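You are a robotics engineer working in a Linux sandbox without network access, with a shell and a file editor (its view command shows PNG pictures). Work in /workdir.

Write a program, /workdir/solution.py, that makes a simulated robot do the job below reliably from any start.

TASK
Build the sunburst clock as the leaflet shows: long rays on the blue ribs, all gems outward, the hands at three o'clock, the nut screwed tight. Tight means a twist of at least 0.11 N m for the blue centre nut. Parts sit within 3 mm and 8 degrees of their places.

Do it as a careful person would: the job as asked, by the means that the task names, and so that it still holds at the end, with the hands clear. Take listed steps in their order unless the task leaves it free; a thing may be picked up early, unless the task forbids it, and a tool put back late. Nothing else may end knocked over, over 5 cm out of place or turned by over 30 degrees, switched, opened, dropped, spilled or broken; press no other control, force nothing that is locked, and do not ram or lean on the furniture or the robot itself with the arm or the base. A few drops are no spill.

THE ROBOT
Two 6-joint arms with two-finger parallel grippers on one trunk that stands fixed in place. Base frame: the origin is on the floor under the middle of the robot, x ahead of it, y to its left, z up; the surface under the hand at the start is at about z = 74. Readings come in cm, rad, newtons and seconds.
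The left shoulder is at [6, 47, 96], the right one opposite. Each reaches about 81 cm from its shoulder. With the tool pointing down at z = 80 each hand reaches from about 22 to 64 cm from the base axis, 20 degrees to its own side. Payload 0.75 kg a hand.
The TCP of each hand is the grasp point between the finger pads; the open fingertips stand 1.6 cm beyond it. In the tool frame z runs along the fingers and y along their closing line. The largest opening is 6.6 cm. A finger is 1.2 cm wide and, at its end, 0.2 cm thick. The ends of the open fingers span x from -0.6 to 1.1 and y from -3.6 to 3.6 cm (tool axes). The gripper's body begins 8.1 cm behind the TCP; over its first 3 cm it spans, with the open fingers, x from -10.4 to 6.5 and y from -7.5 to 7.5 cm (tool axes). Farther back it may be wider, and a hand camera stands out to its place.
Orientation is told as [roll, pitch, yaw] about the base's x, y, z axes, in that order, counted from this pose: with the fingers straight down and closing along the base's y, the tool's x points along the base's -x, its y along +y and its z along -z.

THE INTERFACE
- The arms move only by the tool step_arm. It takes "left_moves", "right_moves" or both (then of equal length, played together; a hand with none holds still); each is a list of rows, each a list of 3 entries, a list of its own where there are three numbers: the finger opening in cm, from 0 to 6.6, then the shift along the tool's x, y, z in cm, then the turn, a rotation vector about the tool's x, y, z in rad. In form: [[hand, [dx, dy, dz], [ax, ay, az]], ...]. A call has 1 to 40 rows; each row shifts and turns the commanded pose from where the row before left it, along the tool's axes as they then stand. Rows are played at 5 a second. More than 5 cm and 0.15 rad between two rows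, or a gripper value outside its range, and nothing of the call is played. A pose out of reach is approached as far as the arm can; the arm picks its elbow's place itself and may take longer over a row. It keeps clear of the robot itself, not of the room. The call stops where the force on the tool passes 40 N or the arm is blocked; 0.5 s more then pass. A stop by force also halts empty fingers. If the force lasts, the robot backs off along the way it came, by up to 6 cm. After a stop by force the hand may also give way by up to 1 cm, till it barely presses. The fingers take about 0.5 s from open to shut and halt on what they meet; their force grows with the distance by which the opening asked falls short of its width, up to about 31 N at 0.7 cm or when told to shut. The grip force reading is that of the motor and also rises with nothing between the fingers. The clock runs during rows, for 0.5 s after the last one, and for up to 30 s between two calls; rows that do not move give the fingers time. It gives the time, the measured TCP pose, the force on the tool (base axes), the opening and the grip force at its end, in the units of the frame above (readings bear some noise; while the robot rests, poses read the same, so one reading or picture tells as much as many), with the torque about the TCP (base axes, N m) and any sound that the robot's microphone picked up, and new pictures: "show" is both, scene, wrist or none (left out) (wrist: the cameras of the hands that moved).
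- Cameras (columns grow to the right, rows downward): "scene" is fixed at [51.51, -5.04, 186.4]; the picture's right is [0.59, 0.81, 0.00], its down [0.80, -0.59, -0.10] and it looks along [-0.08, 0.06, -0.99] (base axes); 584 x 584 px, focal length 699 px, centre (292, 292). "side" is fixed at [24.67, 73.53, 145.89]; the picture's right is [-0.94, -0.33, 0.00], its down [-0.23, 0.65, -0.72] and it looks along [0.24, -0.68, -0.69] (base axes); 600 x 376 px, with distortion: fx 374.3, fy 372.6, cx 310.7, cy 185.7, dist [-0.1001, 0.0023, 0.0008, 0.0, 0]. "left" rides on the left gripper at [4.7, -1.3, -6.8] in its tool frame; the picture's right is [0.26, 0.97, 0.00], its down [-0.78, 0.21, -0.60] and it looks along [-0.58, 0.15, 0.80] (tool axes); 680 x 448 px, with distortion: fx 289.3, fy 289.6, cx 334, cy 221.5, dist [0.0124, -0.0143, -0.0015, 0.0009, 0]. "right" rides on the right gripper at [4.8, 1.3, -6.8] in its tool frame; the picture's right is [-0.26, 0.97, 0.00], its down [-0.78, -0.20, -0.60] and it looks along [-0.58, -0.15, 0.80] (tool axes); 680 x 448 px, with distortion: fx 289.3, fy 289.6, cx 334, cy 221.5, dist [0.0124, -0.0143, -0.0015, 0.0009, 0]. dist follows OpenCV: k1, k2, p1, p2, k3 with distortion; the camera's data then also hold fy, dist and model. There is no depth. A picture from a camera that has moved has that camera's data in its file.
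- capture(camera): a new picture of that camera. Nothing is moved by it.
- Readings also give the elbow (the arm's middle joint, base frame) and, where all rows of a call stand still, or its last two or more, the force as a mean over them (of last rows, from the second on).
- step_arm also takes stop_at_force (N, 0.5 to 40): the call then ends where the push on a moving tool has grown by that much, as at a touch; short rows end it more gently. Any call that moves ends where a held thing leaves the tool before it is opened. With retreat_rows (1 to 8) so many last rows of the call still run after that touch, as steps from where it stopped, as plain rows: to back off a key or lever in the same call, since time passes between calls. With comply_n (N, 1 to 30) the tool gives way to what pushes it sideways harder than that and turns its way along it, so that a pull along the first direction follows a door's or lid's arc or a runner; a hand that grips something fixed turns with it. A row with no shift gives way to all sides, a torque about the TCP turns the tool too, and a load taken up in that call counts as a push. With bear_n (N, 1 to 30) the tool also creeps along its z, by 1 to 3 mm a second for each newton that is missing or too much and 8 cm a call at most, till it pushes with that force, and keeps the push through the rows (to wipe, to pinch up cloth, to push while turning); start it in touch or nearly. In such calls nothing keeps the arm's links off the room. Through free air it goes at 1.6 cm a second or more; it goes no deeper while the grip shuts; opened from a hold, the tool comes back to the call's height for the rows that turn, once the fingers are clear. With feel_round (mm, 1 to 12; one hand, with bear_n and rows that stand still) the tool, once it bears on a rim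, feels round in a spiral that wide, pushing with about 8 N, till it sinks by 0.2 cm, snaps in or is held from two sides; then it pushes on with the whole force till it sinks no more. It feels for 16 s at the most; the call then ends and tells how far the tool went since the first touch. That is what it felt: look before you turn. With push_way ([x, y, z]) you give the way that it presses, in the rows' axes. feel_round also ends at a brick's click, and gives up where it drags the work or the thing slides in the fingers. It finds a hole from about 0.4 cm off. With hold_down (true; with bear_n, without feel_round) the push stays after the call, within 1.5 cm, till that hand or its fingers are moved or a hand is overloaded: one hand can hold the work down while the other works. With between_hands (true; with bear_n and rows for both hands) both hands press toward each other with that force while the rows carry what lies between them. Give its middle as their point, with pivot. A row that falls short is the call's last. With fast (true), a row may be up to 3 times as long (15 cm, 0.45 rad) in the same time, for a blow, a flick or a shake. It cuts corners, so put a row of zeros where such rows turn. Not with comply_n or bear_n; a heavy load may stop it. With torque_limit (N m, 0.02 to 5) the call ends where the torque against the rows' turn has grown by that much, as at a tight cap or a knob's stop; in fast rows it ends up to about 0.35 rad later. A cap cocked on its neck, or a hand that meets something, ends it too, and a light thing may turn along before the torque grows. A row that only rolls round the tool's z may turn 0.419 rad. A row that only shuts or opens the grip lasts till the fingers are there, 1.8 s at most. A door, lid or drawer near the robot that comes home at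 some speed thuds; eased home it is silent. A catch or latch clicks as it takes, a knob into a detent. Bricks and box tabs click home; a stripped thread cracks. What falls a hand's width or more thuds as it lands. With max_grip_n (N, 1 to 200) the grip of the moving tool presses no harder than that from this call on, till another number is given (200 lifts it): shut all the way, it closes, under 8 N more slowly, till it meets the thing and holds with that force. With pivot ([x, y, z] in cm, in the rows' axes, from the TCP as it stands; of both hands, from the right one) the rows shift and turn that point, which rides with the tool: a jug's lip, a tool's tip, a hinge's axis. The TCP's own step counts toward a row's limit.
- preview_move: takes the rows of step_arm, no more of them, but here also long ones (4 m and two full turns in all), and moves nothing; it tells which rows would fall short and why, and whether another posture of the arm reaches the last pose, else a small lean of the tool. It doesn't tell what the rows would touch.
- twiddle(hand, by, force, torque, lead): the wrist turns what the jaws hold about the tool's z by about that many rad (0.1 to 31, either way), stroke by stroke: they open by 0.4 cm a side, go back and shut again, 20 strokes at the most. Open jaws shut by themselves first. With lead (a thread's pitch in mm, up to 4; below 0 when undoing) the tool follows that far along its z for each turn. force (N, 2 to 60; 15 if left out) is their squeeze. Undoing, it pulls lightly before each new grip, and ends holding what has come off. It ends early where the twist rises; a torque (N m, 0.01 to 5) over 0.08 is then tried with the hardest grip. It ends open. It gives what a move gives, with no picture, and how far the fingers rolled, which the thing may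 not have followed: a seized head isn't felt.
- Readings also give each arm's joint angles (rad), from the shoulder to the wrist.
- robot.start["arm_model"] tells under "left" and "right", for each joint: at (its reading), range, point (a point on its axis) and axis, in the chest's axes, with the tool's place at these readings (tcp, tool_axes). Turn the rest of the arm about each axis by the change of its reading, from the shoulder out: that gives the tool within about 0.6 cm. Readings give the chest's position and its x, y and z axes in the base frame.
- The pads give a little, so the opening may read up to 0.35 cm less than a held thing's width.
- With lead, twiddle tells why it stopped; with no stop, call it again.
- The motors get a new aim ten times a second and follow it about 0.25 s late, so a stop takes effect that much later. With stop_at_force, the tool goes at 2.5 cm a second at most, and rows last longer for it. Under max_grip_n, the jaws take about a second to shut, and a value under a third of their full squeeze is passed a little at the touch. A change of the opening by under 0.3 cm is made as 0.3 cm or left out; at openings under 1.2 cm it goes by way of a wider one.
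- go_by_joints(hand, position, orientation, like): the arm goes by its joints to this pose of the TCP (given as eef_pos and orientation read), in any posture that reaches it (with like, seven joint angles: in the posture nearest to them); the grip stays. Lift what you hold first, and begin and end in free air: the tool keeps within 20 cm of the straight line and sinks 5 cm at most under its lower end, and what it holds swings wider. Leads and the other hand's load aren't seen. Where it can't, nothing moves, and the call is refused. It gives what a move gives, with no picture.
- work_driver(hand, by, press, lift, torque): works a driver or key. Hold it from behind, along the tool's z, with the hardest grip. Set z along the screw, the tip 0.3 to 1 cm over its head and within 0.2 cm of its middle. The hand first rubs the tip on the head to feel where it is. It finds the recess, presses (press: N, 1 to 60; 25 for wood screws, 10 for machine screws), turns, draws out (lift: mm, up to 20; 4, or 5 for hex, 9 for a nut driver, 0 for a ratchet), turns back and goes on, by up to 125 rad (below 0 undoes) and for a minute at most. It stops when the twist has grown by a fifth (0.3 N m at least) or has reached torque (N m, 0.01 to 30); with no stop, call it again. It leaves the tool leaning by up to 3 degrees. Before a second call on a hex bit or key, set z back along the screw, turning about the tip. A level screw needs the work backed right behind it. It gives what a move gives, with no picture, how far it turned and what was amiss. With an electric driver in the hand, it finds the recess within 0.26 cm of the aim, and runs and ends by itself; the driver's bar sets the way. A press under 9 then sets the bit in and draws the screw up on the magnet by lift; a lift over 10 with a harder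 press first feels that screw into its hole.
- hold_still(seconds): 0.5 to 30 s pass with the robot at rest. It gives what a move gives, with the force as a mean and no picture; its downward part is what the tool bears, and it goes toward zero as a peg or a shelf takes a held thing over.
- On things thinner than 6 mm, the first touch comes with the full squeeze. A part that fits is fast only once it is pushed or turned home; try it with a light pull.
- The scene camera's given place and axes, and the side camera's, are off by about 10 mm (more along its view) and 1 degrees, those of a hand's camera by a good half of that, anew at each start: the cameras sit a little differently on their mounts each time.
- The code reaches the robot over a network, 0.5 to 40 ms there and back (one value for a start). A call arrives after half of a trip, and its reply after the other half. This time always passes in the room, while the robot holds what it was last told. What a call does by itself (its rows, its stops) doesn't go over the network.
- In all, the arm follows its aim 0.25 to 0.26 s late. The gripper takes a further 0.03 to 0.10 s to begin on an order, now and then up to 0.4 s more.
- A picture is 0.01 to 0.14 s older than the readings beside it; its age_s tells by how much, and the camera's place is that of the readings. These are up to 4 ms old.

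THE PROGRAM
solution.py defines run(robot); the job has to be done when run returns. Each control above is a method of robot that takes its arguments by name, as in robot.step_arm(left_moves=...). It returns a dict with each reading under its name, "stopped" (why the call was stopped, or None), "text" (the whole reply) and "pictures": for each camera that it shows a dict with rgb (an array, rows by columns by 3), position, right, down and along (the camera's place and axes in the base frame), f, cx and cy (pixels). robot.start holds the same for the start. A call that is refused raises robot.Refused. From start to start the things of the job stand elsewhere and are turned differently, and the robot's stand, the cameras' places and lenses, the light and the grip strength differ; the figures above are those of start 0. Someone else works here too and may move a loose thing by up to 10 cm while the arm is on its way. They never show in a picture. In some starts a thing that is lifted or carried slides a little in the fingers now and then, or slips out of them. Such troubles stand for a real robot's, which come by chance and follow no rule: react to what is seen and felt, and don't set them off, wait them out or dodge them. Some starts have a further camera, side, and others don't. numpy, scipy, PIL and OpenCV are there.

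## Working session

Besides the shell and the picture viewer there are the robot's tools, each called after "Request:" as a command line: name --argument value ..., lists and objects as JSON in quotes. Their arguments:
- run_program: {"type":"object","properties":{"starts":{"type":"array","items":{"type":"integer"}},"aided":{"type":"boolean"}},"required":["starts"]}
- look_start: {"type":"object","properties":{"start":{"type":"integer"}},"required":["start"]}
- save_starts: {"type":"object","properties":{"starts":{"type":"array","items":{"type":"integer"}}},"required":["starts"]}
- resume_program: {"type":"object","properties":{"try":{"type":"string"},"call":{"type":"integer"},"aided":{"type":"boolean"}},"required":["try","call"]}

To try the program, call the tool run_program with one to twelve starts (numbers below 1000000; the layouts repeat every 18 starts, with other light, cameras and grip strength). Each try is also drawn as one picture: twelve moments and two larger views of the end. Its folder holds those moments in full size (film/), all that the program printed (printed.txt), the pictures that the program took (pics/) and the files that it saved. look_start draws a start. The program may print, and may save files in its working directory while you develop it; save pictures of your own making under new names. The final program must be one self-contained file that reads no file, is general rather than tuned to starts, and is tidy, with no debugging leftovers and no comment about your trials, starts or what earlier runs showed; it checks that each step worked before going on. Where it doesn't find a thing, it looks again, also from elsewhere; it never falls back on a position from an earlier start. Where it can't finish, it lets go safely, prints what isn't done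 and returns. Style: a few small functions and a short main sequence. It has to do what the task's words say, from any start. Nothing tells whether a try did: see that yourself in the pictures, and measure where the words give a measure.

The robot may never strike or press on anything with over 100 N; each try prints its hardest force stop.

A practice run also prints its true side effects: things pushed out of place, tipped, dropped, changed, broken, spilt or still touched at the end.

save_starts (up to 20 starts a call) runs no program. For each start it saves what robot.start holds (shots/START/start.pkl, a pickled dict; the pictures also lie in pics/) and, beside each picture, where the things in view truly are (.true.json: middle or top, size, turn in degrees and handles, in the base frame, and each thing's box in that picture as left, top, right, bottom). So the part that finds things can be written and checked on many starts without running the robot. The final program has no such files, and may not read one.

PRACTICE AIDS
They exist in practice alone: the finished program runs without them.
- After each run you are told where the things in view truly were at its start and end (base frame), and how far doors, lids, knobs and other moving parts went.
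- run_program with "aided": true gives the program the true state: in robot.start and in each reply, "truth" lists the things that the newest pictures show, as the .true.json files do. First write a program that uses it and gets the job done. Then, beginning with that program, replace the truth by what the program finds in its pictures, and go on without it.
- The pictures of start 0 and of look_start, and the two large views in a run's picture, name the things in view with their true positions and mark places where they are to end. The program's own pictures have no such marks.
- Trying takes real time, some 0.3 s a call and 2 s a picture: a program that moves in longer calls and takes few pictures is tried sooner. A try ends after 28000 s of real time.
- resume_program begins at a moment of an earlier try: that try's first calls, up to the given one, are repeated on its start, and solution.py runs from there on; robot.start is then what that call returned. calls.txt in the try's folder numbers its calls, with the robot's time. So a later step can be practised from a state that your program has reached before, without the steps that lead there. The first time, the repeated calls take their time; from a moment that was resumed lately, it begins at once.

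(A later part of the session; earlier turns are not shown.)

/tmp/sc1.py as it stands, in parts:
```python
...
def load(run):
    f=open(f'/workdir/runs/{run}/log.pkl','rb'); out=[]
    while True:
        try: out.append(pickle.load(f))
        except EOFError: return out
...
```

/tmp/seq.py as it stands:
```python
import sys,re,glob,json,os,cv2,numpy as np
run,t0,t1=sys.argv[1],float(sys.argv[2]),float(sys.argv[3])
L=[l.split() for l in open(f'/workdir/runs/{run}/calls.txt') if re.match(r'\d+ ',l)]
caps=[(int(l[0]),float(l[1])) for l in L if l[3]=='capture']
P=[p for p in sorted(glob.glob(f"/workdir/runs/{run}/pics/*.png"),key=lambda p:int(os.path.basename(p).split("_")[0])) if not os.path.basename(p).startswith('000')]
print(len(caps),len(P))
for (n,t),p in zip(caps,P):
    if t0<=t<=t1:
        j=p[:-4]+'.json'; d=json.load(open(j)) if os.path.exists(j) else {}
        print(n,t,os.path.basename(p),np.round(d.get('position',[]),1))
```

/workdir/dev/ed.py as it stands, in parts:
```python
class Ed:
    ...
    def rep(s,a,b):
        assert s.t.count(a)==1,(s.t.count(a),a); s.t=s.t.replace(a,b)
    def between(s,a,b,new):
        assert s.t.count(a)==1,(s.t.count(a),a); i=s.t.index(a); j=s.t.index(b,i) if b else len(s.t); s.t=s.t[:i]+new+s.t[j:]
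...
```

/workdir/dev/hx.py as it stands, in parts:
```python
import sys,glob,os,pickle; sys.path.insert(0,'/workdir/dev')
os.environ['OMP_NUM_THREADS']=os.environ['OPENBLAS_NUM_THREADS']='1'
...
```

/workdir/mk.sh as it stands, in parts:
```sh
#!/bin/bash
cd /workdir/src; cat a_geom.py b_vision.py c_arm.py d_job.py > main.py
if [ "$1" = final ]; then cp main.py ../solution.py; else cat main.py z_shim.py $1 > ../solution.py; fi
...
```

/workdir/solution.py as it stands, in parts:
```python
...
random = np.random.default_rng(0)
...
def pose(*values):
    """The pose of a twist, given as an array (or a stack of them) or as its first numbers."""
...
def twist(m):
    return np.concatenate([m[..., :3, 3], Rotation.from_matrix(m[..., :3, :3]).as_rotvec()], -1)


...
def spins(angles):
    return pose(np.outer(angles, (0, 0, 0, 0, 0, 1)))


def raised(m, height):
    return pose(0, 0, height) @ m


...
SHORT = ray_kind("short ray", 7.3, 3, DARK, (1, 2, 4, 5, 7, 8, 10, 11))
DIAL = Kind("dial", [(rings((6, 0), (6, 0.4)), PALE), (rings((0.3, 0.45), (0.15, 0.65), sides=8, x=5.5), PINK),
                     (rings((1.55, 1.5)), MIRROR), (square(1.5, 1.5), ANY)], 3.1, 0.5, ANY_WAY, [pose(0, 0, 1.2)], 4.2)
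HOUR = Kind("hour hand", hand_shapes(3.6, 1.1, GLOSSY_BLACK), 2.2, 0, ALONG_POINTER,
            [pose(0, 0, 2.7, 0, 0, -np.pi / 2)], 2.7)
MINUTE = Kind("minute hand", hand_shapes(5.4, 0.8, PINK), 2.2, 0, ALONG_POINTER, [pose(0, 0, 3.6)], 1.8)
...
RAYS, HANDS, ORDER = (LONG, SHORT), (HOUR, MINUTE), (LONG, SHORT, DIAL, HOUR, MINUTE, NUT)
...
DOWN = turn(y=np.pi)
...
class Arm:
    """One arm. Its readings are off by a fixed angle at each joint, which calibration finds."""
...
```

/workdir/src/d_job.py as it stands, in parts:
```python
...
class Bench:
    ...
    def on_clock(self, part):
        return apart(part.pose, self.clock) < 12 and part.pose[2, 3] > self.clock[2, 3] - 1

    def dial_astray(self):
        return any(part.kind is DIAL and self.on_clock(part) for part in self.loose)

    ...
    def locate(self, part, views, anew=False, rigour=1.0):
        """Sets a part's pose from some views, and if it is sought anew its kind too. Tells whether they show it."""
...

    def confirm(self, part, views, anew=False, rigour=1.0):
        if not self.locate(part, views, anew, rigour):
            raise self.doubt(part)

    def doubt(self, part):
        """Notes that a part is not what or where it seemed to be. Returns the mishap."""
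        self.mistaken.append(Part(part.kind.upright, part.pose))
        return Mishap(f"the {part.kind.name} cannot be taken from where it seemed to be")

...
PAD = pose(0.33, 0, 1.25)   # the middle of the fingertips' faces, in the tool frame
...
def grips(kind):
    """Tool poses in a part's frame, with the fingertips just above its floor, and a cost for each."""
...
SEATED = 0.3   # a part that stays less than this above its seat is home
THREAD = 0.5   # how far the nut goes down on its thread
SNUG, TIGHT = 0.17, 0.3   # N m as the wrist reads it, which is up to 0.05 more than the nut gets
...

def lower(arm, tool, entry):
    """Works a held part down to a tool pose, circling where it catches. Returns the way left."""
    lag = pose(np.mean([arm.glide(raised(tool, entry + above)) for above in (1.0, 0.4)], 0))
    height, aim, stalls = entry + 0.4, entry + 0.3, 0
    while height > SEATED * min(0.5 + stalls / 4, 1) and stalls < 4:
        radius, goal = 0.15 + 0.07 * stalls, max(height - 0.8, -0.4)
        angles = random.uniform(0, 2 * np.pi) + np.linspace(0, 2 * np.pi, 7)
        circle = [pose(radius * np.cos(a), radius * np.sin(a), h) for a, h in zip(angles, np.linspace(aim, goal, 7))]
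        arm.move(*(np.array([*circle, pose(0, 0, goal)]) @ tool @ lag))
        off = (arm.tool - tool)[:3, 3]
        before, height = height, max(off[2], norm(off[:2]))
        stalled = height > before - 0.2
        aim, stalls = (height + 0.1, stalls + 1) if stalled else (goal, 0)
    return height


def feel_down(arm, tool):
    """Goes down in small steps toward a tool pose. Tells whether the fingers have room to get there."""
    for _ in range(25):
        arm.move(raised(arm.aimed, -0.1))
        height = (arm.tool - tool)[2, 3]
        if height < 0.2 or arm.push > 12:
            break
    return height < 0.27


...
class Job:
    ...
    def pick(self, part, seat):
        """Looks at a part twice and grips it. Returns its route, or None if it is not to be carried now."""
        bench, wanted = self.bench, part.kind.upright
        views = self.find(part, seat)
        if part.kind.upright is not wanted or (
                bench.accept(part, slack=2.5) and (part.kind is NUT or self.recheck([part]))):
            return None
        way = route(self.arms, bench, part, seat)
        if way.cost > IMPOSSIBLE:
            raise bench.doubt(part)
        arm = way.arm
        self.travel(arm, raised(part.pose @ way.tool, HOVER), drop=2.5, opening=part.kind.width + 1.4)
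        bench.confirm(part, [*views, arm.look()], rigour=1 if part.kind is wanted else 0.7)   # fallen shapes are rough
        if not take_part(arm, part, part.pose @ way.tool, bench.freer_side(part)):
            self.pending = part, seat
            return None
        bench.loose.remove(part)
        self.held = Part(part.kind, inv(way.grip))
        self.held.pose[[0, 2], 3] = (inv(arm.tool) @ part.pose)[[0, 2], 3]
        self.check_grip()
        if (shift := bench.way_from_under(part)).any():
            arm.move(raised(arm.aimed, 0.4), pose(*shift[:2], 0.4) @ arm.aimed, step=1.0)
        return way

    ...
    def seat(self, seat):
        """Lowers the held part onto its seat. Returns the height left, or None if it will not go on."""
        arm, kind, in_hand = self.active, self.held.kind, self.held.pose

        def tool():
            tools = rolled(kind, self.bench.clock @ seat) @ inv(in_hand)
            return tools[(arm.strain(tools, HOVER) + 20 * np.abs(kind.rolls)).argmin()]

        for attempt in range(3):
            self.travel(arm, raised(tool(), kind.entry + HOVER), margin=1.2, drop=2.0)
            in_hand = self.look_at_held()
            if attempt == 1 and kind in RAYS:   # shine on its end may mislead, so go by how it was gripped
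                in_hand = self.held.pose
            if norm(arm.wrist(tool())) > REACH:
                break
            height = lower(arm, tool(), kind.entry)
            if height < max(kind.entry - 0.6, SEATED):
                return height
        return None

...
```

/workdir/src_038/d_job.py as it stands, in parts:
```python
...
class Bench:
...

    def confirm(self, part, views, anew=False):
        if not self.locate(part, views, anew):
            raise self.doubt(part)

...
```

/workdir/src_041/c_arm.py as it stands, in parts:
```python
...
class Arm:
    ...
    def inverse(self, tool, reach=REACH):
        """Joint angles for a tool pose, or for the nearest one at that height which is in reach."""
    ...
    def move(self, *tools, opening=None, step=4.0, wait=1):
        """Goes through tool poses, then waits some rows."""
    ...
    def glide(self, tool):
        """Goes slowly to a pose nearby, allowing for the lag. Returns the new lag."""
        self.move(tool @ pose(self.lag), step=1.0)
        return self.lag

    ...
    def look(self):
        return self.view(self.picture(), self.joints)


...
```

```bash
cd /workdir; sed -n 30,70p src/c_arm.py; python3 - <<'E'
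import sys; sys.path.insert(0,'/workdir/dev')
from ed import Ed
with Ed('d_job.py') as e:
    e.rep('''THREAD = 0.5 ''','''CAUGHT = 0.55  # one that stays higher than this on the post rests on a square step of it
TWISTS = (0.12, -0.12, 0.24, -0.24, 0.36, -0.36)   # tried there in turn, till its square hole fits
THREAD = 0.5 ''')
    e.between('def lower(arm, tool, entry):','def feel_down','''def lower(arm, tool, entry):
    """Works a held part down to a tool pose, circling where it catches and twisting it where that is on
    a square step of the post. Returns the way left."""
    lag = pose(np.mean([arm.glide(raised(tool, entry + above)) for above in (1.0, 0.4)], 0))
    post = pose(*(tool @ PAD)[:3, 3])
    twisted = [t for t in post @ spins(TWISTS) @ inv(post) @ tool if abs(arm.inverse(t @ lag)[5] - arm.aim[5]) < 0.7]
    height, aim, stalls, patience = entry + 0.4, entry + 0.3, 0, 4
    while height > SEATED * min(0.5 + stalls / 4, 1) and stalls < patience:
        radius, goal = 0.15 + 0.07 * (stalls % 4), max(height - 0.8, -0.4)
        angles = random.uniform(0, 2 * np.pi) + np.linspace(0, 2 * np.pi, 7)
        circle = [pose(radius * np.cos(a), radius * np.sin(a), h) for a, h in zip(angles, np.linspace(aim, goal, 7))]
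        arm.move(*(np.array([*circle, pose(0, 0, goal)]) @ tool @ lag))
        off = (arm.tool - tool)[:3, 3]
        before, height = height, max(off[2], norm(off[:2]))
        stalled = height > before - 0.2
        aim, stalls = (height + 0.1, stalls + 1) if stalled else (goal, 0)
        on_step = CAUGHT < height < entry - 0.6
        patience = 2 + len(twisted) if on_step else 4
        if on_step and 2 <= stalls < patience:
            tool = twisted[stalls - 2]
    return height


''')
    e.rep('''            if height < max(kind.entry - 0.6, SEATED):''','''            if height < (CAUGHT if kind in HANDS else max(kind.entry - 0.6, SEATED)):''')
    e.rep('''        bench.confirm(part, [*views, arm.look()], rigour=1 if part.kind is wanted else 0.7)   # fallen shapes are rough
''','''        seen = bench.locate(part, [*views, arm.look()], rigour=1 if part.kind is wanted else 0.7)   # fallen shapes are rough
        if not seen and not bench.on_post(part):
            raise bench.doubt(part)
''')
    e.rep('''    def dial_astray(self):''','''    def on_post(self, part):
        return part.kind in HANDS and self.on_clock(part) and norm((part.pose - self.clock)[:2, 3]) < 0.6

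    def dial_astray(self):''')
    e.rep('''    def confirm(self, part, views, anew=False, rigour=1.0):
        if not self.locate(part, views, anew, rigour):''','''    def confirm(self, part, views, anew=False):
        if not self.locate(part, views, anew):''')
E
./mk.sh final; grep -n "confirm(" solution.py; python3 - <<'E'
import glob,pickle,time,collections
R=collections.defaultdict(list)
for f in sorted(glob.glob('/workdir/runs/0[1-4]*/trace.txt')):
    R[f.split('/')[3][:3]].append(f)
print({k:len(v) for k,v in R.items()})
E
```

```text
                       for slope in (q[..., 1], q[..., 1] + q[..., 2]))
        hand = fore * Rotation.from_euler("ZYZ", q[..., 3:])
        tcp = sum(link.apply([0, 0, length]) for link, length in zip((upper, fore, hand), self.links))
        return pose(np.concatenate([self.shoulder + tcp, hand.as_rotvec()], -1))

    def wrist(self, tool):
        return tool[..., :3, 3] - self.links[2] * tool[..., :3, 2] - self.shoulder

    def inverse(self, tool, reach=REACH):
        """Joint angles for a tool pose, or for the nearest one at that height which is in reach."""
        x, y, z = self.wrist(tool).T
        span = np.minimum(norm([x, y, z], axis=0), reach)
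        first, second = (np.arccos(np.minimum((a * a + span ** 2 - b * b) / (2 * a * span), 1))
                         for a, b in (self.links[:2], self.links[1::-1]))
        swing, slope = np.arctan2(y, x), np.arccos(z / span)
        fore = Rotation.from_euler("ZY", np.stack([swing, slope + second], -1))
        hand = (fore.inv() * Rotation.from_matrix(tool[..., :3, :3])).as_euler("ZYZ")
        return np.concatenate([np.stack([swing, slope - first, first + second], -1), hand], -1)

    def strain(self, tools, lift):
        """How awkward tool poses are, and those up to lift above them; far over 20 is impossible."""
        q = self.inverse(tools) - self.offsets
        span = np.maximum(*(norm(self.wrist(raised(tools, h)), axis=-1) for h in (0, lift)))
        from_trunk = norm((self.wrist(tools) + self.shoulder)[..., :2], axis=-1)
        over = np.maximum([span - 59.5, 28 - from_trunk, abs(q[..., 5]) - 2.85, q[..., 4] - 2.05, 0.3 - q[..., 4]], 0).sum(0)
        misses = sum((apart(tools, m) < 12) & (norm((tools - m)[..., :3, :3], axis=(-2, -1)) < 0.25) for m in self.missed)
        return 20 * (1 + tools[..., 2, 2]) + 0.5 * np.maximum(span - 57, 0) + 200 * over + 7 * misses

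    def read(self, reply):
        angles = Rotation.from_euler("xyz", reply[self.side + "_orientation"]).as_rotvec()
        self.joints = self.inverse(pose(*reply[self.side + "_eef_pos"], *angles) @ DOWN, np.inf)
        self.reply, self.width = reply, reply[self.side + "_opening"]

    @property
    def tool(self):
        return self.forward(self.joints + self.offsets)

    @property
    def aimed(self):
        return self.forward(self.aim + self.offsets)

1304 main.py
725:    def confirm(self, part, views, anew=False):
1071:                bench.confirm(part, views, anew=True)
1080:            bench.confirm(part, views, anew=part.kind.upright is NUT)
1087:        self.bench.confirm(part, [first_view, view])
{'010': 2, '011': 1, '012': 1, '013': 6, '014': 5, '015': 1, '016': 1, '017': 1, '018': 6, '019': 6, '020': 1, '021': 2, '022': 1, '023': 6, '024': 2, '025': 1, '026': 3, '027': 2, '028': 6, '029': 2, '030': 6, '031': 6, '032': 1, '033': 6, '034': 6, '035': 1, '036': 2, '037': 1, '040': 2}
```

```bash
cd /workdir; python3 - <<'E'
import sys; sys.path.insert(0,'/workdir/dev')
from ed import Ed
with Ed('d_job.py') as e:
    e.rep('''    post = pose(*(tool @ PAD)[:3, 3])
    twisted = [t for t in post @ spins(TWISTS) @ inv(post) @ tool if abs(arm.inverse(t @ lag)[5] - arm.aim[5]) < 0.7]
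    height, aim, stalls, patience = entry + 0.4, entry + 0.3, 0, 4
''','''    twisted, height, aim, stalls, patience = twists(arm, tool), entry + 0.4, entry + 0.3, 0, 4
''')
    e.rep('''def lower(arm, tool, entry):''','''def twists(arm, tool):
    """A tool pose twisted to and fro about the upright between the fingertips, as far as the wrist's range allows."""
    axis = pose(*(tool @ PAD)[:3, 3])
    tools = axis @ spins(TWISTS) @ inv(axis) @ tool
    rolls = arm.inverse(tools)[:, 5]
    return tools[(abs(rolls) < 2.95) & (abs(rolls - arm.aim[5]) < 1)]


def lower(arm, tool, entry):''')
E
./mk.sh final; tail -25 dev/sim.py | cut -c1-260
cat > /tmp/tl.py <<'E'
import runpy,types,pickle,numpy as np,glob
G=types.SimpleNamespace(**runpy.run_path('/workdir/solution.py')); globals().update({k:v for k,v in vars(G).items() if k[0]!='_'})
class R:
    class Refused(Exception): pass
    start=pickle.load(open(sorted(glob.glob('/workdir/shots/*/start.pkl'))[0],'rb'))
    def step_arm(s,right_moves):
        for o,d,w in right_moves:
            assert norm(d)<=5 and (norm(w)<=.15 or norm(w[:2])==0 and abs(w[2])<=.419),(d,w)
            s.cmd=s.cmd@pose(*d,*w); m=s.cmd.copy(); yaw=twist(m@inv(s.goal))[5]; h=(m-s.goal)[2,3]
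            if s.on and h<.9 and not s.through:
                if abs(yaw-s.err)<.07: s.through=True
                else: m[2,3]=s.goal[2,3]+.9
            m[2,3]=max(m[2,3],s.goal[2,3]); s.m=m; s.log.append(round(yaw,2))
        return {'right_eef_pos':s.m[:3,3].tolist(),'right_orientation':Rotation.from_matrix((s.m@DOWN)[:3,:3]).as_euler('xyz').tolist(),'right_opening':2.2,'stopped':None,'text':''}
for kind in (HOUR,MINUTE,DIAL,SHORT):
  for err in (0,-.23,.15,.6):
    r=R(); a=Arm(r,'right'); r.goal=pose(45,-10,80)@kind.seats[0]@pose(0,0,-2)@grips(kind)[0][1]; r.cmd=a.aimed; r.on=False; r.through=False; r.err=err; r.log=[]
    a.move(raised(r.goal,6)); r.on=kind is not SHORT; r.log=[]
    h=lower(a,r.goal,kind.entry); print(kind.name,err,'height %.2f'%h,len(r.log),'rows, end yaw',r.log[-1], 'pad off %.2f'%norm(((a.tool@PAD)-(r.goal@PAD))[:2,3]))
E
python3 /tmp/tl.py
```

```text
1310 main.py
                s.ev.remove(f'move{s.picks}'); q=min(s.parts,key=lambda q:norm(q.pose[:3,3]-a.tool[:3,3])); q.pose=pose(-3,4)@q.pose
        dial=[q for q in s.parts if q.kind is DIAL][0]; seated=[q for q in s.parts if q.kind is LONG and q.pose[2,3]>77.5]
        if 'knock' in s.ev and apart(dial.pose,raised(s.clock,1.2))<.01:
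            s.ev.remove('knock'); seated[0].pose=s.clock@pose(-6,-24,MAT+.58,0,0,.7)
        if 'under' in s.ev and len(seated)==4 and sum(q.pose[2,3]>77.5 for q in s.parts)==12 and a and not any(x.held for x in s.arms.values()):
            s.ev.remove('under'); dial.pose=s.clock@pose(-1,-18.3,MAT,0,0,1)
        v=View(p,place); big=cv2.resize(im,None,fx=2,fy=2)
        def paint(pts,fr,c):
            w=apply(fr,pts); w=w[apply(inv(place),w)[:,2]>.5]
            if len(w)>2: fill(big,v.project(w)*2+.5,c)
        paint(box(np.linspace(-16,16,9),np.linspace(-43,43,19),[-2.1]),s.clock,(170,80,85))
        for pts,c in CLOCK: paint(pts,s.clock,{GREY:(55,55,58),BRIGHT:(235,235,235),BLUE:(60,120,230),None:(120,90,20)}[c])
        for q in sorted(s.parts,key=lambda q:q.pose[2,3]):
            sh=q.kind.shapes
            if q.pose[2,2]<.3 and q.kind in (LONG,SHORT):
                top=apply(inv(q.pose),place[None,:3,3])[0,2]>.6; side=sh[0][0][apply(q.pose,sh[0][0])[:,2]>q.pose[2,3]]; sh=[sh[0],(side,PALE),*sh[1:]] if top else [sh[-1],sh[0],(side,PALE)]
            for pts,c in sh: paint(pts,q.pose,{GLOSSY_BLACK:(30,30,30),MIRROR:(120,110,100),ANY:(10,10,10),GREY:(190,160,160),PALE:(240,240,240),DARK:(30,30,30),BLUE:(30,100,220),PINK:(240,50,140),None:(170,120,120)}[c])
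        if a:
            for pts,c in finger_shapes(a.width): paint(pts,a.tool,(35,32,32))
        p['rgb']=np.clip(cv2.resize(big,None,fx=.5,fy=.5,interpolation=cv2.INTER_AREA)+s.rng.normal(size=im.shape)*3,0,255).astype(np.uint8)
        return dict(text='',stopped=None,pictures={camera:p})
if __name__=='__main__':
    os.makedirs(f'/tmp/sim{sys.argv[1]}',exist_ok=True); os.chdir(f'/tmp/sim{sys.argv[1]}'); f=Fake(int(sys.argv[1]),sys.argv[2:])
    try: runpy.run_path('/workdir/solution.py')['run'](f)
    finally: print('seated',sum(any(norm((p.pose-f.clock@t)[:3,3])<.01 for t in p.kind.seats) for p in f.parts),'picks',f.picks,'screwed',f.screwed)
hour hand 0 height 0.11 151 rows, end yaw 0.0 pad off 0.11
hour hand -0.23 height 3.32 147 rows, end yaw 0.12 pad off 0.36
hour hand 0.15 height 0.10 127 rows, end yaw 0.12 pad off 0.10
hour hand 0.6 height 3.22 389 rows, end yaw 0.12 pad off 0.39
minute hand 0 height 4.91 105 rows, end yaw 0.0 pad off 0.28
minute hand -0.23 height 2.34 125 rows, end yaw 0.12 pad off 0.37
minute hand 0.15 height 0.10 75 rows, end yaw 0.12 pad off 0.10
minute hand 0.6 height 4.46 184 rows, end yaw 0.0 pad off 0.29
dial 0 height 3.95 396 rows, end yaw 0.24 pad off 0.38
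dial -0.23 height 3.78 580 rows, end yaw -0.12 pad off 0.40
dial 0.15 height 0.14 456 rows, end yaw 0.12 pad off 0.11
dial 0.6 height 6.13 179 rows, end yaw 0.0 pad off 0.31
short ray 0 height 4.83 54 rows, end yaw -0.0 pad off 4.83
short ray -0.23 height 4.83 54 rows, end yaw -0.0 pad off 4.83
short ray 0.15 height 4.83 54 rows, end yaw -0.0 pad off 4.83
short ray 0.6 height 4.83 54 rows, end yaw 0.0 pad off 4.83
```

```bash
cd /workdir; timeout 40 python3 - <<'E'
import glob,pickle,time
for r in ('040','026','027','029','032','025','024'):
  for f in sorted(glob.glob(f'runs/{r}*/log.pkl')):
    fh=open(f,'rb'); w=[]
    try:
        while 1: w.append(pickle.load(fh)['wall'])
    except Exception: pass
    print(f,len(w),time.strftime('%H:%M:%S',time.gmtime(w[0])),'%.0f min'%((w[-1]-w[0])/60))
E
```

```text
runs/040_start204/log.pkl 344 11:11:31 17 min
runs/040_start205/log.pkl 355 11:11:30 15 min
runs/026_start49/log.pkl 53 01:58:07 3 min
runs/026_start51/log.pkl 53 01:58:07 3 min
runs/026_start67/log.pkl 44 01:58:07 3 min
runs/027_start49/log.pkl 56 02:03:53 3 min
runs/027_start67/log.pkl 52 02:03:53 3 min
runs/029_start44/log.pkl 53 03:53:07 2 min
runs/029_start62/log.pkl 53 03:53:08 2 min
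runs/032_start28/log.pkl 19 06:27:41 1 min
runs/025_start49/log.pkl 68 01:48:04 3 min
runs/024_start49/log.pkl 65 01:40:43 3 min
runs/024_start51/log.pkl 49 01:40:44 2 min
```

```bash
cd /workdir; sed -i "s|^G=.*|import sys; sys.path.insert(0,'/workdir'); sys.dont_write_bytecode=True; import solution as G; print(G.LEAD); G.LEAD=0*np.array(G.LEAD); globals().update({k:v for k,v in vars(G).items() if k[0]!='_'})|" /tmp/tl.py; sed -i 's|r.goal=pose(45,-10,80)@kind.seats\[0\]@pose(0,0,-2)@grips(kind)\[0\]\[1\]|T=pose(45,-14,77)@kind.seats[0]@grips(kind)[0]; r.goal=T[a.strain(T,6).argmin()]|; s|r.cmd=a.aimed|r.cmd=a.forward(a.aim+a.lead)|' /tmp/tl.py; python3 /tmp/tl.py
```

```text
[[-0.002 -0.039  0.     0.     0.     0.   ]
 [ 0.002 -0.011  0.     0.     0.     0.   ]]
hour hand 0 height 0.00 42 rows, end yaw -0.0 pad off 0.00
hour hand -0.23 height 0.10 93 rows, end yaw -0.24 pad off 0.00
hour hand 0.15 height 0.10 60 rows, end yaw 0.12 pad off 0.00
hour hand 0.6 height 0.90 120 rows, end yaw -0.36 pad off 0.00
minute hand 0 height 0.00 34 rows, end yaw 0.0 pad off 0.00
minute hand -0.23 height 0.10 85 rows, end yaw -0.24 pad off 0.00
minute hand 0.15 height 0.10 52 rows, end yaw 0.12 pad off 0.00
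minute hand 0.6 height 0.90 112 rows, end yaw -0.36 pad off 0.00
dial 0 height 0.00 58 rows, end yaw -0.0 pad off 0.00
dial -0.23 height 0.10 109 rows, end yaw -0.24 pad off 0.00
dial 0.15 height 0.10 76 rows, end yaw 0.12 pad off 0.00
dial 0.6 height 0.90 136 rows, end yaw -0.36 pad off 0.00
short ray 0 height 0.00 26 rows, end yaw 0.0 pad off 0.00
short ray -0.23 height 0.00 26 rows, end yaw 0.0 pad off 0.00
short ray 0.15 height 0.00 26 rows, end yaw 0.0 pad off 0.00
short ray 0.6 height 0.00 26 rows, end yaw 0.0 pad off 0.00
```

```bash
cd /workdir; cp -r src src_043; cp solution.py src_043/solution_final.py; md5sum solution.py; diff src_041/solution_final.py solution.py | grep -c '^[<>]'
```

```text
683b075d674f6353ccda9ec16f5c48a9  solution.py
36
```

Request:
run_program --starts '[213,218,219,220,221,222]'

```text
start 213: the program ran to its end; ended at 1399 s after 702 calls; force stops 0; side effects: none; picture: runs/043_start213/film.png
truly, at the start (base frame, cm): long ray middle [50.9, 26.8, 75.8], turned -177.0 degrees; short ray middle [29.4, -53.3, 75.8], turned 68.0 degrees; short ray middle [37.4, -46.9, 75.8], turned 7.0 degrees; long ray middle [56.3, 17.2, 75.8], turned 157.0 degrees; short ray middle [27.0, -42.7, 75.6], turned 154.0 degrees; short ray middle [38.1, -32.7, 75.8], turned -106.0 degrees; long ray middle [53.8, 8.5, 75.8], turned -90.0 degrees; short ray middle [32.6, 26.0, 75.8], turned 119.0 degrees; short ray middle [30.0, 13.9, 75.8], turned 51.0 degrees; long ray middle [44.5, 2.1, 75.8], turned -25.0 degrees; short ray middle [34.5, 8.5, 75.8], turned -92.0 degrees; short ray middle [37.4, 0.2, 75.8], turned 127.0 degrees; clock dial middle [50.9, -36.9, 75.7], turned 173.0 degrees; hour hand middle [53.7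, -60.1, 75.4], turned -123.0 degrees; minute hand middle [44.2, -53.5, 75.4], turned -90.0 degrees; blue centre nut middle [41.3, 19.1, 76.1], turned 25.0 degrees
truly, at the end (base frame, cm): long ray middle [52.7, -16.5, 77.9], turned -90.0 degrees; short ray middle [47.6, -9.6, 77.9], turned -31.0 degrees; short ray middle [50.5, -12.5, 77.9], turned -61.0 degrees; long ray middle [34.5, -16.3, 77.9], turned 89.0 degrees; short ray middle [36.9, -12.4, 77.9], turned 59.0 degrees; short ray middle [39.6, -23.1, 77.9], turned 149.0 degrees; long ray middle [43.5, -25.5, 77.9], turned 179.0 degrees; short ray middle [39.8, -9.5, 77.9], turned 29.0 degrees; short ray middle [47.5, -23.2, 77.9], turned -151.0 degrees; long ray middle [43.7, -7.3, 77.9], turned -1.0 degrees; short ray middle [36.8, -20.2, 77.9], turned 119.0 degrees; short ray middle [50.4, -20.3, 77.9], turned -121.0 degrees; clock dial middle [43.6, -16.4, 79.0], turned -92.0 degrees; hour hand middle [43.6, -17.6, 80.2], turned 177.0 degrees; minute hand middle [45.8, -16.5, 81.1], turned -92.0 degrees; blue centre nut middle [43.6, -16.4, 82.6], turned 19.0 degrees

start 218: the program ran to its end; ended at 1356 s after 688 calls; force stops 0; side effects: none; picture: runs/043_start218/film.png
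truly, at the start (base frame, cm): long ray middle [59.1, 33.9, 75.8], turned 139.0 degrees; short ray middle [40.1, -43.8, 75.8], turned -126.0 degrees; short ray middle [31.7, -41.4, 75.5], turned 37.0 degrees; long ray middle [58.8, 23.5, 75.8], turned -91.0 degrees; short ray middle [41.7, -37.1, 75.8], turned -127.0 degrees; short ray middle [42.3, -24.3, 75.8], turned -130.0 degrees; long ray middle [58.8, 18.5, 75.8], turned -90.0 degrees; short ray middle [39.7, 32.7, 75.8], turned -84.0 degrees; short ray middle [39.5, 23.5, 75.8], turned -91.0 degrees; long ray middle [54.9, 11.5, 75.8], turned -43.0 degrees; short ray middle [36.3, 17.9, 75.8], turned -179.0 degrees; short ray middle [35.7, 8.4, 75.8], turned -54.0 degrees; clock dial middle [56.7, -26.3, 75.7], turned -1.0 degrees; hour hand middle [60.8, -46.5, 75.4], turned -119.0 degrees; minute hand middle [49.2, -43.5, 75.4], turned -90.0 degrees; blue centre nut middle [47.4, 13.5, 76.1], turned 162.0 degrees
truly, at the end (base frame, cm): long ray middle [39.5, -6.4, 77.9], turned 90.0 degrees; short ray middle [44.7, -13.2, 77.9], turned 150.0 degrees; short ray middle [52.6, 0.4, 77.9], turned -30.0 degrees; long ray middle [48.6, -15.5, 77.9], turned 179.0 degrees; short ray middle [55.4, -2.5, 77.9], turned -60.0 degrees; short ray middle [41.8, -10.3, 77.9], turned 120.0 degrees; long ray middle [57.7, -6.4, 77.9], turned -90.0 degrees; short ray middle [44.7, 0.4, 77.9], turned 30.0 degrees; short ray middle [52.5, -13.2, 77.9], turned -150.0 degrees; long ray middle [48.6, 2.7, 77.9], turned 0.0 degrees; short ray middle [41.9, -2.5, 77.9], turned 59.0 degrees; short ray middle [55.4, -10.4, 77.9], turned -120.0 degrees; clock dial middle [48.6, -6.4, 79.0], turned -90.0 degrees; hour hand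 middle [48.6, -7.7, 80.2], turned -180.0 degrees; minute hand middle [50.8, -6.5, 81.1], turned -91.0 degrees; blue centre nut middle [48.6, -6.4, 82.6], turned 47.0 degrees

start 219: the program ran to its end; ended at 1680 s after 849 calls; force stops 0; side effects: none; picture: runs/043_start219/film.png
truly, at the start (base frame, cm): long ray middle [54.9, 43.2, 75.5], turned 134.0 degrees; short ray middle [34.9, -36.1, 75.8], turned -102.0 degrees; short ray middle [34.1, -31.0, 75.8], turned -98.0 degrees; long ray middle [58.6, 32.8, 75.8], turned 102.0 degrees; short ray middle [34.4, -24.3, 75.8], turned 20.0 degrees; short ray middle [43.4, -20.9, 75.8], turned -155.0 degrees; long ray middle [58.8, 23.5, 75.8], turned -90.0 degrees; short ray middle [42.2, 36.0, 75.8], turned 32.0 degrees; short ray middle [36.0, 27.5, 75.8], turned -95.0 degrees; long ray middle [60.0, 17.2, 75.8], turned -125.0 degrees; short ray middle [47.5, 21.9, 75.8], turned 85.0 degrees; short ray middle [32.1, 16.1, 75.7], turned -41.0 degrees; clock dial middle [53.9, -20.5, 75.7], turned 1.0 degrees; hour hand middle [61.3, -36.3, 75.4], turned 168.0 degrees; minute hand middle [49.2, -38.5, 75.4], turned -90.0 degrees; blue centre nut middle [49.0, 30.5, 76.1], turned 67.0 degrees
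truly, at the end (base frame, cm): long ray middle [48.5, 7.7, 77.9], turned 1.0 degrees; short ray middle [44.8, -8.2, 77.9], turned 151.0 degrees; short ray middle [41.9, -5.4, 77.9], turned 121.0 degrees; long ray middle [48.8, -10.4, 77.9], turned -179.0 degrees; short ray middle [52.4, 5.5, 77.9], turned -29.0 degrees; short ray middle [52.7, -8.1, 77.9], turned -149.0 degrees; long ray middle [57.7, -1.2, 77.9], turned -89.0 degrees; short ray middle [55.5, -5.2, 77.9], turned -119.0 degrees; short ray middle [55.4, 2.7, 77.9], turned -59.0 degrees; long ray middle [39.6, -1.5, 77.9], turned 91.0 degrees; short ray middle [44.6, 5.4, 77.9], turned 31.0 degrees; short ray middle [41.8, 2.4, 77.9], turned 61.0 degrees; clock dial middle [48.7, -1.3, 79.0], turned -89.0 degrees; hour hand middle [48.7, -2.6, 80.2], turned -178.0 degrees; minute hand middle [50.8, -1.4, 81.1], turned -92.0 degrees; blue centre nut middle [48.6, -1.3, 82.6], turned -81.0 degrees

start 220: the program ran to its end; ended at 1507 s after 740 calls; force stops 0; side effects: none; picture: runs/043_start220/film.png
truly, at the start (base frame, cm): long ray middle [61.9, 29.1, 75.8], turned 90.0 degrees; short ray middle [43.3, -48.5, 75.8], turned -80.0 degrees; short ray middle [49.1, -42.9, 75.8], turned 103.0 degrees; long ray middle [63.8, 18.5, 75.8], turned -91.0 degrees; short ray middle [36.9, -37.7, 75.6], turned -69.0 degrees; short ray middle [39.5, -29.8, 75.8], turned 100.0 degrees; long ray middle [63.8, 13.5, 75.8], turned -90.0 degrees; short ray middle [37.1, 27.6, 75.7], turned 62.0 degrees; short ray middle [44.5, 18.5, 75.8], turned -91.0 degrees; long ray middle [58.4, 3.5, 75.8], turned -83.0 degrees; short ray middle [37.9, 10.9, 75.8], turned -16.0 degrees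; short ray middle [39.6, 1.8, 75.8], turned 93.0 degrees; clock dial middle [61.0, -37.0, 75.7], turned -84.0 degrees; hour hand middle [63.3, -50.5, 75.4], turned 86.0 degrees; minute hand middle [54.2, -48.5, 75.4], turned -90.0 degrees; blue centre nut middle [53.9, 18.6, 76.1], turned 91.0 degrees
truly, at the end (base frame, cm): long ray middle [44.5, -11.5, 77.9], turned 90.0 degrees; short ray middle [60.4, -15.4, 77.9], turned -120.0 degrees; short ray middle [46.8, -15.4, 77.9], turned 120.0 degrees; long ray middle [53.6, -20.5, 77.9], turned -180.0 degrees; short ray middle [57.5, -18.2, 77.9], turned -150.0 degrees; short ray middle [49.7, -18.2, 77.9], turned 150.0 degrees; long ray middle [62.7, -11.4, 77.9], turned -90.0 degrees; short ray middle [60.4, -7.5, 77.9], turned -60.0 degrees; short ray middle [49.6, -4.7, 77.9], turned 30.0 degrees; long ray middle [53.6, -2.4, 77.9], turned 0.0 degrees; short ray middle [57.5, -4.6, 77.9], turned -29.0 degrees; short ray middle [46.8, -7.5, 77.9], turned 60.0 degrees; clock dial middle [53.6, -11.4, 79.0], turned -90.0 degrees; hour hand middle [53.6, -12.7, 80.2], turned 178.0 degrees; minute hand middle [55.7, -11.5, 81.1], turned -91.0 degrees; blue centre nut middle [53.6, -11.4, 82.6], turned 20.0 degrees

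start 221: the program ran to its end; ended at 2094 s after 1048 calls; force stops 1, the hardest at 40 N; side effects: none; picture: runs/043_start221/film.png
truly, at the start (base frame, cm): long ray middle [56.9, 42.9, 75.6], turned -152.0 degrees; short ray middle [40.7, -39.3, 75.8], turned -122.0 degrees; short ray middle [40.4, -32.7, 75.8], turned 102.0 degrees; long ray middle [58.8, 28.5, 75.8], turned -91.0 degrees; short ray middle [39.5, -26.5, 75.8], turned -89.0 degrees; short ray middle [39.1, -19.1, 75.8], turned -178.0 degrees; long ray middle [58.8, 23.5, 75.8], turned -90.0 degrees; short ray middle [39.6, 37.8, 75.8], turned -48.0 degrees; short ray middle [39.5, 28.5, 75.8], turned -91.0 degrees; long ray middle [58.8, 18.5, 75.8], turned -89.0 degrees; short ray middle [32.7, 22.4, 75.8], turned 133.0 degrees; short ray middle [41.5, 12.3, 75.8], turned -104.0 degrees; clock dial middle [53.9, -24.9, 75.7], turned 152.0 degrees; hour hand middle [61.6, -42.9, 75.4], turned -72.0 degrees; minute hand middle [49.2, -38.5, 75.4], turned -90.0 degrees; blue centre nut middle [48.4, 23.2, 76.1], turned -135.0 degrees
truly, at the end (base frame, cm): long ray middle [48.5, 7.7, 77.9], turned 0.0 degrees; short ray middle [44.8, -8.2, 77.9], turned 151.0 degrees; short ray middle [41.9, -5.4, 77.9], turned 121.0 degrees; long ray middle [39.5, -1.5, 77.9], turned 91.0 degrees; short ray middle [52.5, 5.5, 77.9], turned -29.0 degrees; short ray middle [52.7, -8.1, 77.9], turned -149.0 degrees; long ray middle [48.8, -10.5, 77.9], turned -179.0 degrees; short ray middle [44.6, 5.4, 77.9], turned 31.0 degrees; short ray middle [41.8, 2.4, 77.9], turned 61.0 degrees; long ray middle [57.8, -1.3, 77.9], turned -89.0 degrees; short ray middle [55.5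, -5.2, 77.9], turned -119.0 degrees; short ray middle [55.4, 2.7, 77.9], turned -59.0 degrees; clock dial middle [48.6, -1.4, 79.0], turned -89.0 degrees; hour hand middle [48.6, -2.6, 80.2], turned 179.0 degrees; minute hand middle [50.8, -1.4, 81.1], turned -91.0 degrees; blue centre nut middle [48.6, -1.4, 82.6], turned 156.0 degrees

start 222: the program ran to its end; ended at 1536 s after 751 calls; force stops 0; side effects: none; picture: runs/043_start222/film.png
truly, at the start (base frame, cm): long ray middle [50.9, 30.2, 75.8], turned -47.0 degrees; short ray middle [32.6, -47.4, 75.8], turned -168.0 degrees; short ray middle [29.8, -37.8, 75.8], turned 5.0 degrees; long ray middle [52.6, 20.8, 75.8], turned 74.0 degrees; short ray middle [36.8, -35.9, 75.8], turned 76.0 degrees; short ray middle [31.2, -28.4, 75.8], turned -97.0 degrees; long ray middle [53.8, 13.5, 75.8], turned -90.0 degrees; short ray middle [33.2, 29.6, 75.8], turned 78.0 degrees; short ray middle [29.4, 21.9, 75.8], turned 135.0 degrees; long ray middle [53.8, 8.6, 75.8], turned -89.0 degrees; short ray middle [29.2, 14.2, 75.8], turned -96.0 degrees; short ray middle [30.2, 7.9, 75.8], turned -92.0 degrees; clock dial middle [51.0, -37.0, 75.7], turned -84.0 degrees; hour hand middle [45.8, -53.6, 75.4], turned 3.0 degrees; minute hand middle [44.2, -48.5, 75.4], turned -90.0 degrees; blue centre nut middle [45.9, 13.4, 76.1], turned 2.0 degrees
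truly, at the end (base frame, cm): long ray middle [43.7, -2.3, 77.9], turned -1.0 degrees; short ray middle [39.6, -18.1, 77.9], turned 149.0 degrees; short ray middle [50.3, -15.5, 77.9], turned -121.0 degrees; long ray middle [34.5, -11.3, 77.9], turned 89.0 degrees; short ray middle [47.4, -18.3, 77.9], turned -151.0 degrees; short ray middle [36.7, -15.2, 77.9], turned 119.0 degrees; long ray middle [52.7, -11.6, 77.9], turned -91.0 degrees; short ray middle [47.6, -4.7, 77.9], turned -31.0 degrees; short ray middle [39.8, -4.6, 77.9], turned 29.0 degrees; long ray middle [43.4, -20.5, 77.9], turned 179.0 degrees; short ray middle [36.9, -7.4, 77.9], turned 59.0 degrees; short ray middle [50.4, -7.6, 77.9], turned -61.0 degrees; clock dial middle [43.6, -11.4, 79.0], turned -90.0 degrees; hour hand middle [43.6, -12.7, 80.2], turned 179.0 degrees; minute hand middle [45.7, -11.5, 81.1], turned -92.0 degrees; blue centre nut middle [43.6, -11.4, 82.6], turned -144.0 degrees
```

```bash
cd /workdir; md5sum solution.py runs/043_start222/solution.py; wc -c runs/043_start*/printed.txt; grep -n -E "open\(|truth|pickle|print\(" solution.py; python3 /tmp/seq.py 043_start213 780 1020
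```

```text
683b075d674f6353ccda9ec16f5c48a9  solution.py
683b075d674f6353ccda9ec16f5c48a9  runs/043_start222/solution.py
0 runs/043_start213/printed.txt
0 runs/043_start218/printed.txt
0 runs/043_start219/printed.txt
0 runs/043_start220/printed.txt
0 runs/043_start221/printed.txt
0 runs/043_start222/printed.txt
0 total
1309:        print(f"Stopped because {reason}. Not done:", ", ".join(job.steps_left()))
123 123
362 784.7 411_right.png [ 46.4 -38.4  86.1]
367 793.8 416_right.png [ 45.6 -19.4  93.9]
378 816.6 428_right.png [ 45.5 -19.7  92.5]
380 824.5 430_right.png [ 37.9 -13.2  99.7]
382 829.4 432_right.png [ 32.9 -23.1  96. ]
384 834.6 434_right.png [ 44.5 -23.1  99.4]
386 845.7 437_right.png [ 48.1 -51.4  91.5]
388 850.9 439_right.png [ 52.5 -63.8  86. ]
393 859.5 444_right.png [ 39.3 -18.   93.1]
402 876.4 453_right.png [ 39.1 -18.4  92.4]
404 880.2 455_right.png [ 34.5 -49.2  91.6]
406 885.7 457_right.png [ 44.6 -57.2  86. ]
411 893.7 463_right.png [ 45.5 -19.7  93.3]
421 914.6 473_right.png [ 45.4 -19.8  94.4]
425 928.1 477_left.png [34.2 23.4 91.9]
427 934.2 479_left.png [46.2 21.1 85.6]
439 964.4 492_right.png [36.7 -8.5 91.7]
441 971.5 494_right.png [33.2  3.9 85.4]
447 985.0 500_right.png [ 48.  -15.8  93.1]
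471 1013.4 525_right.png [ 42.9 -11.   94.8]
```

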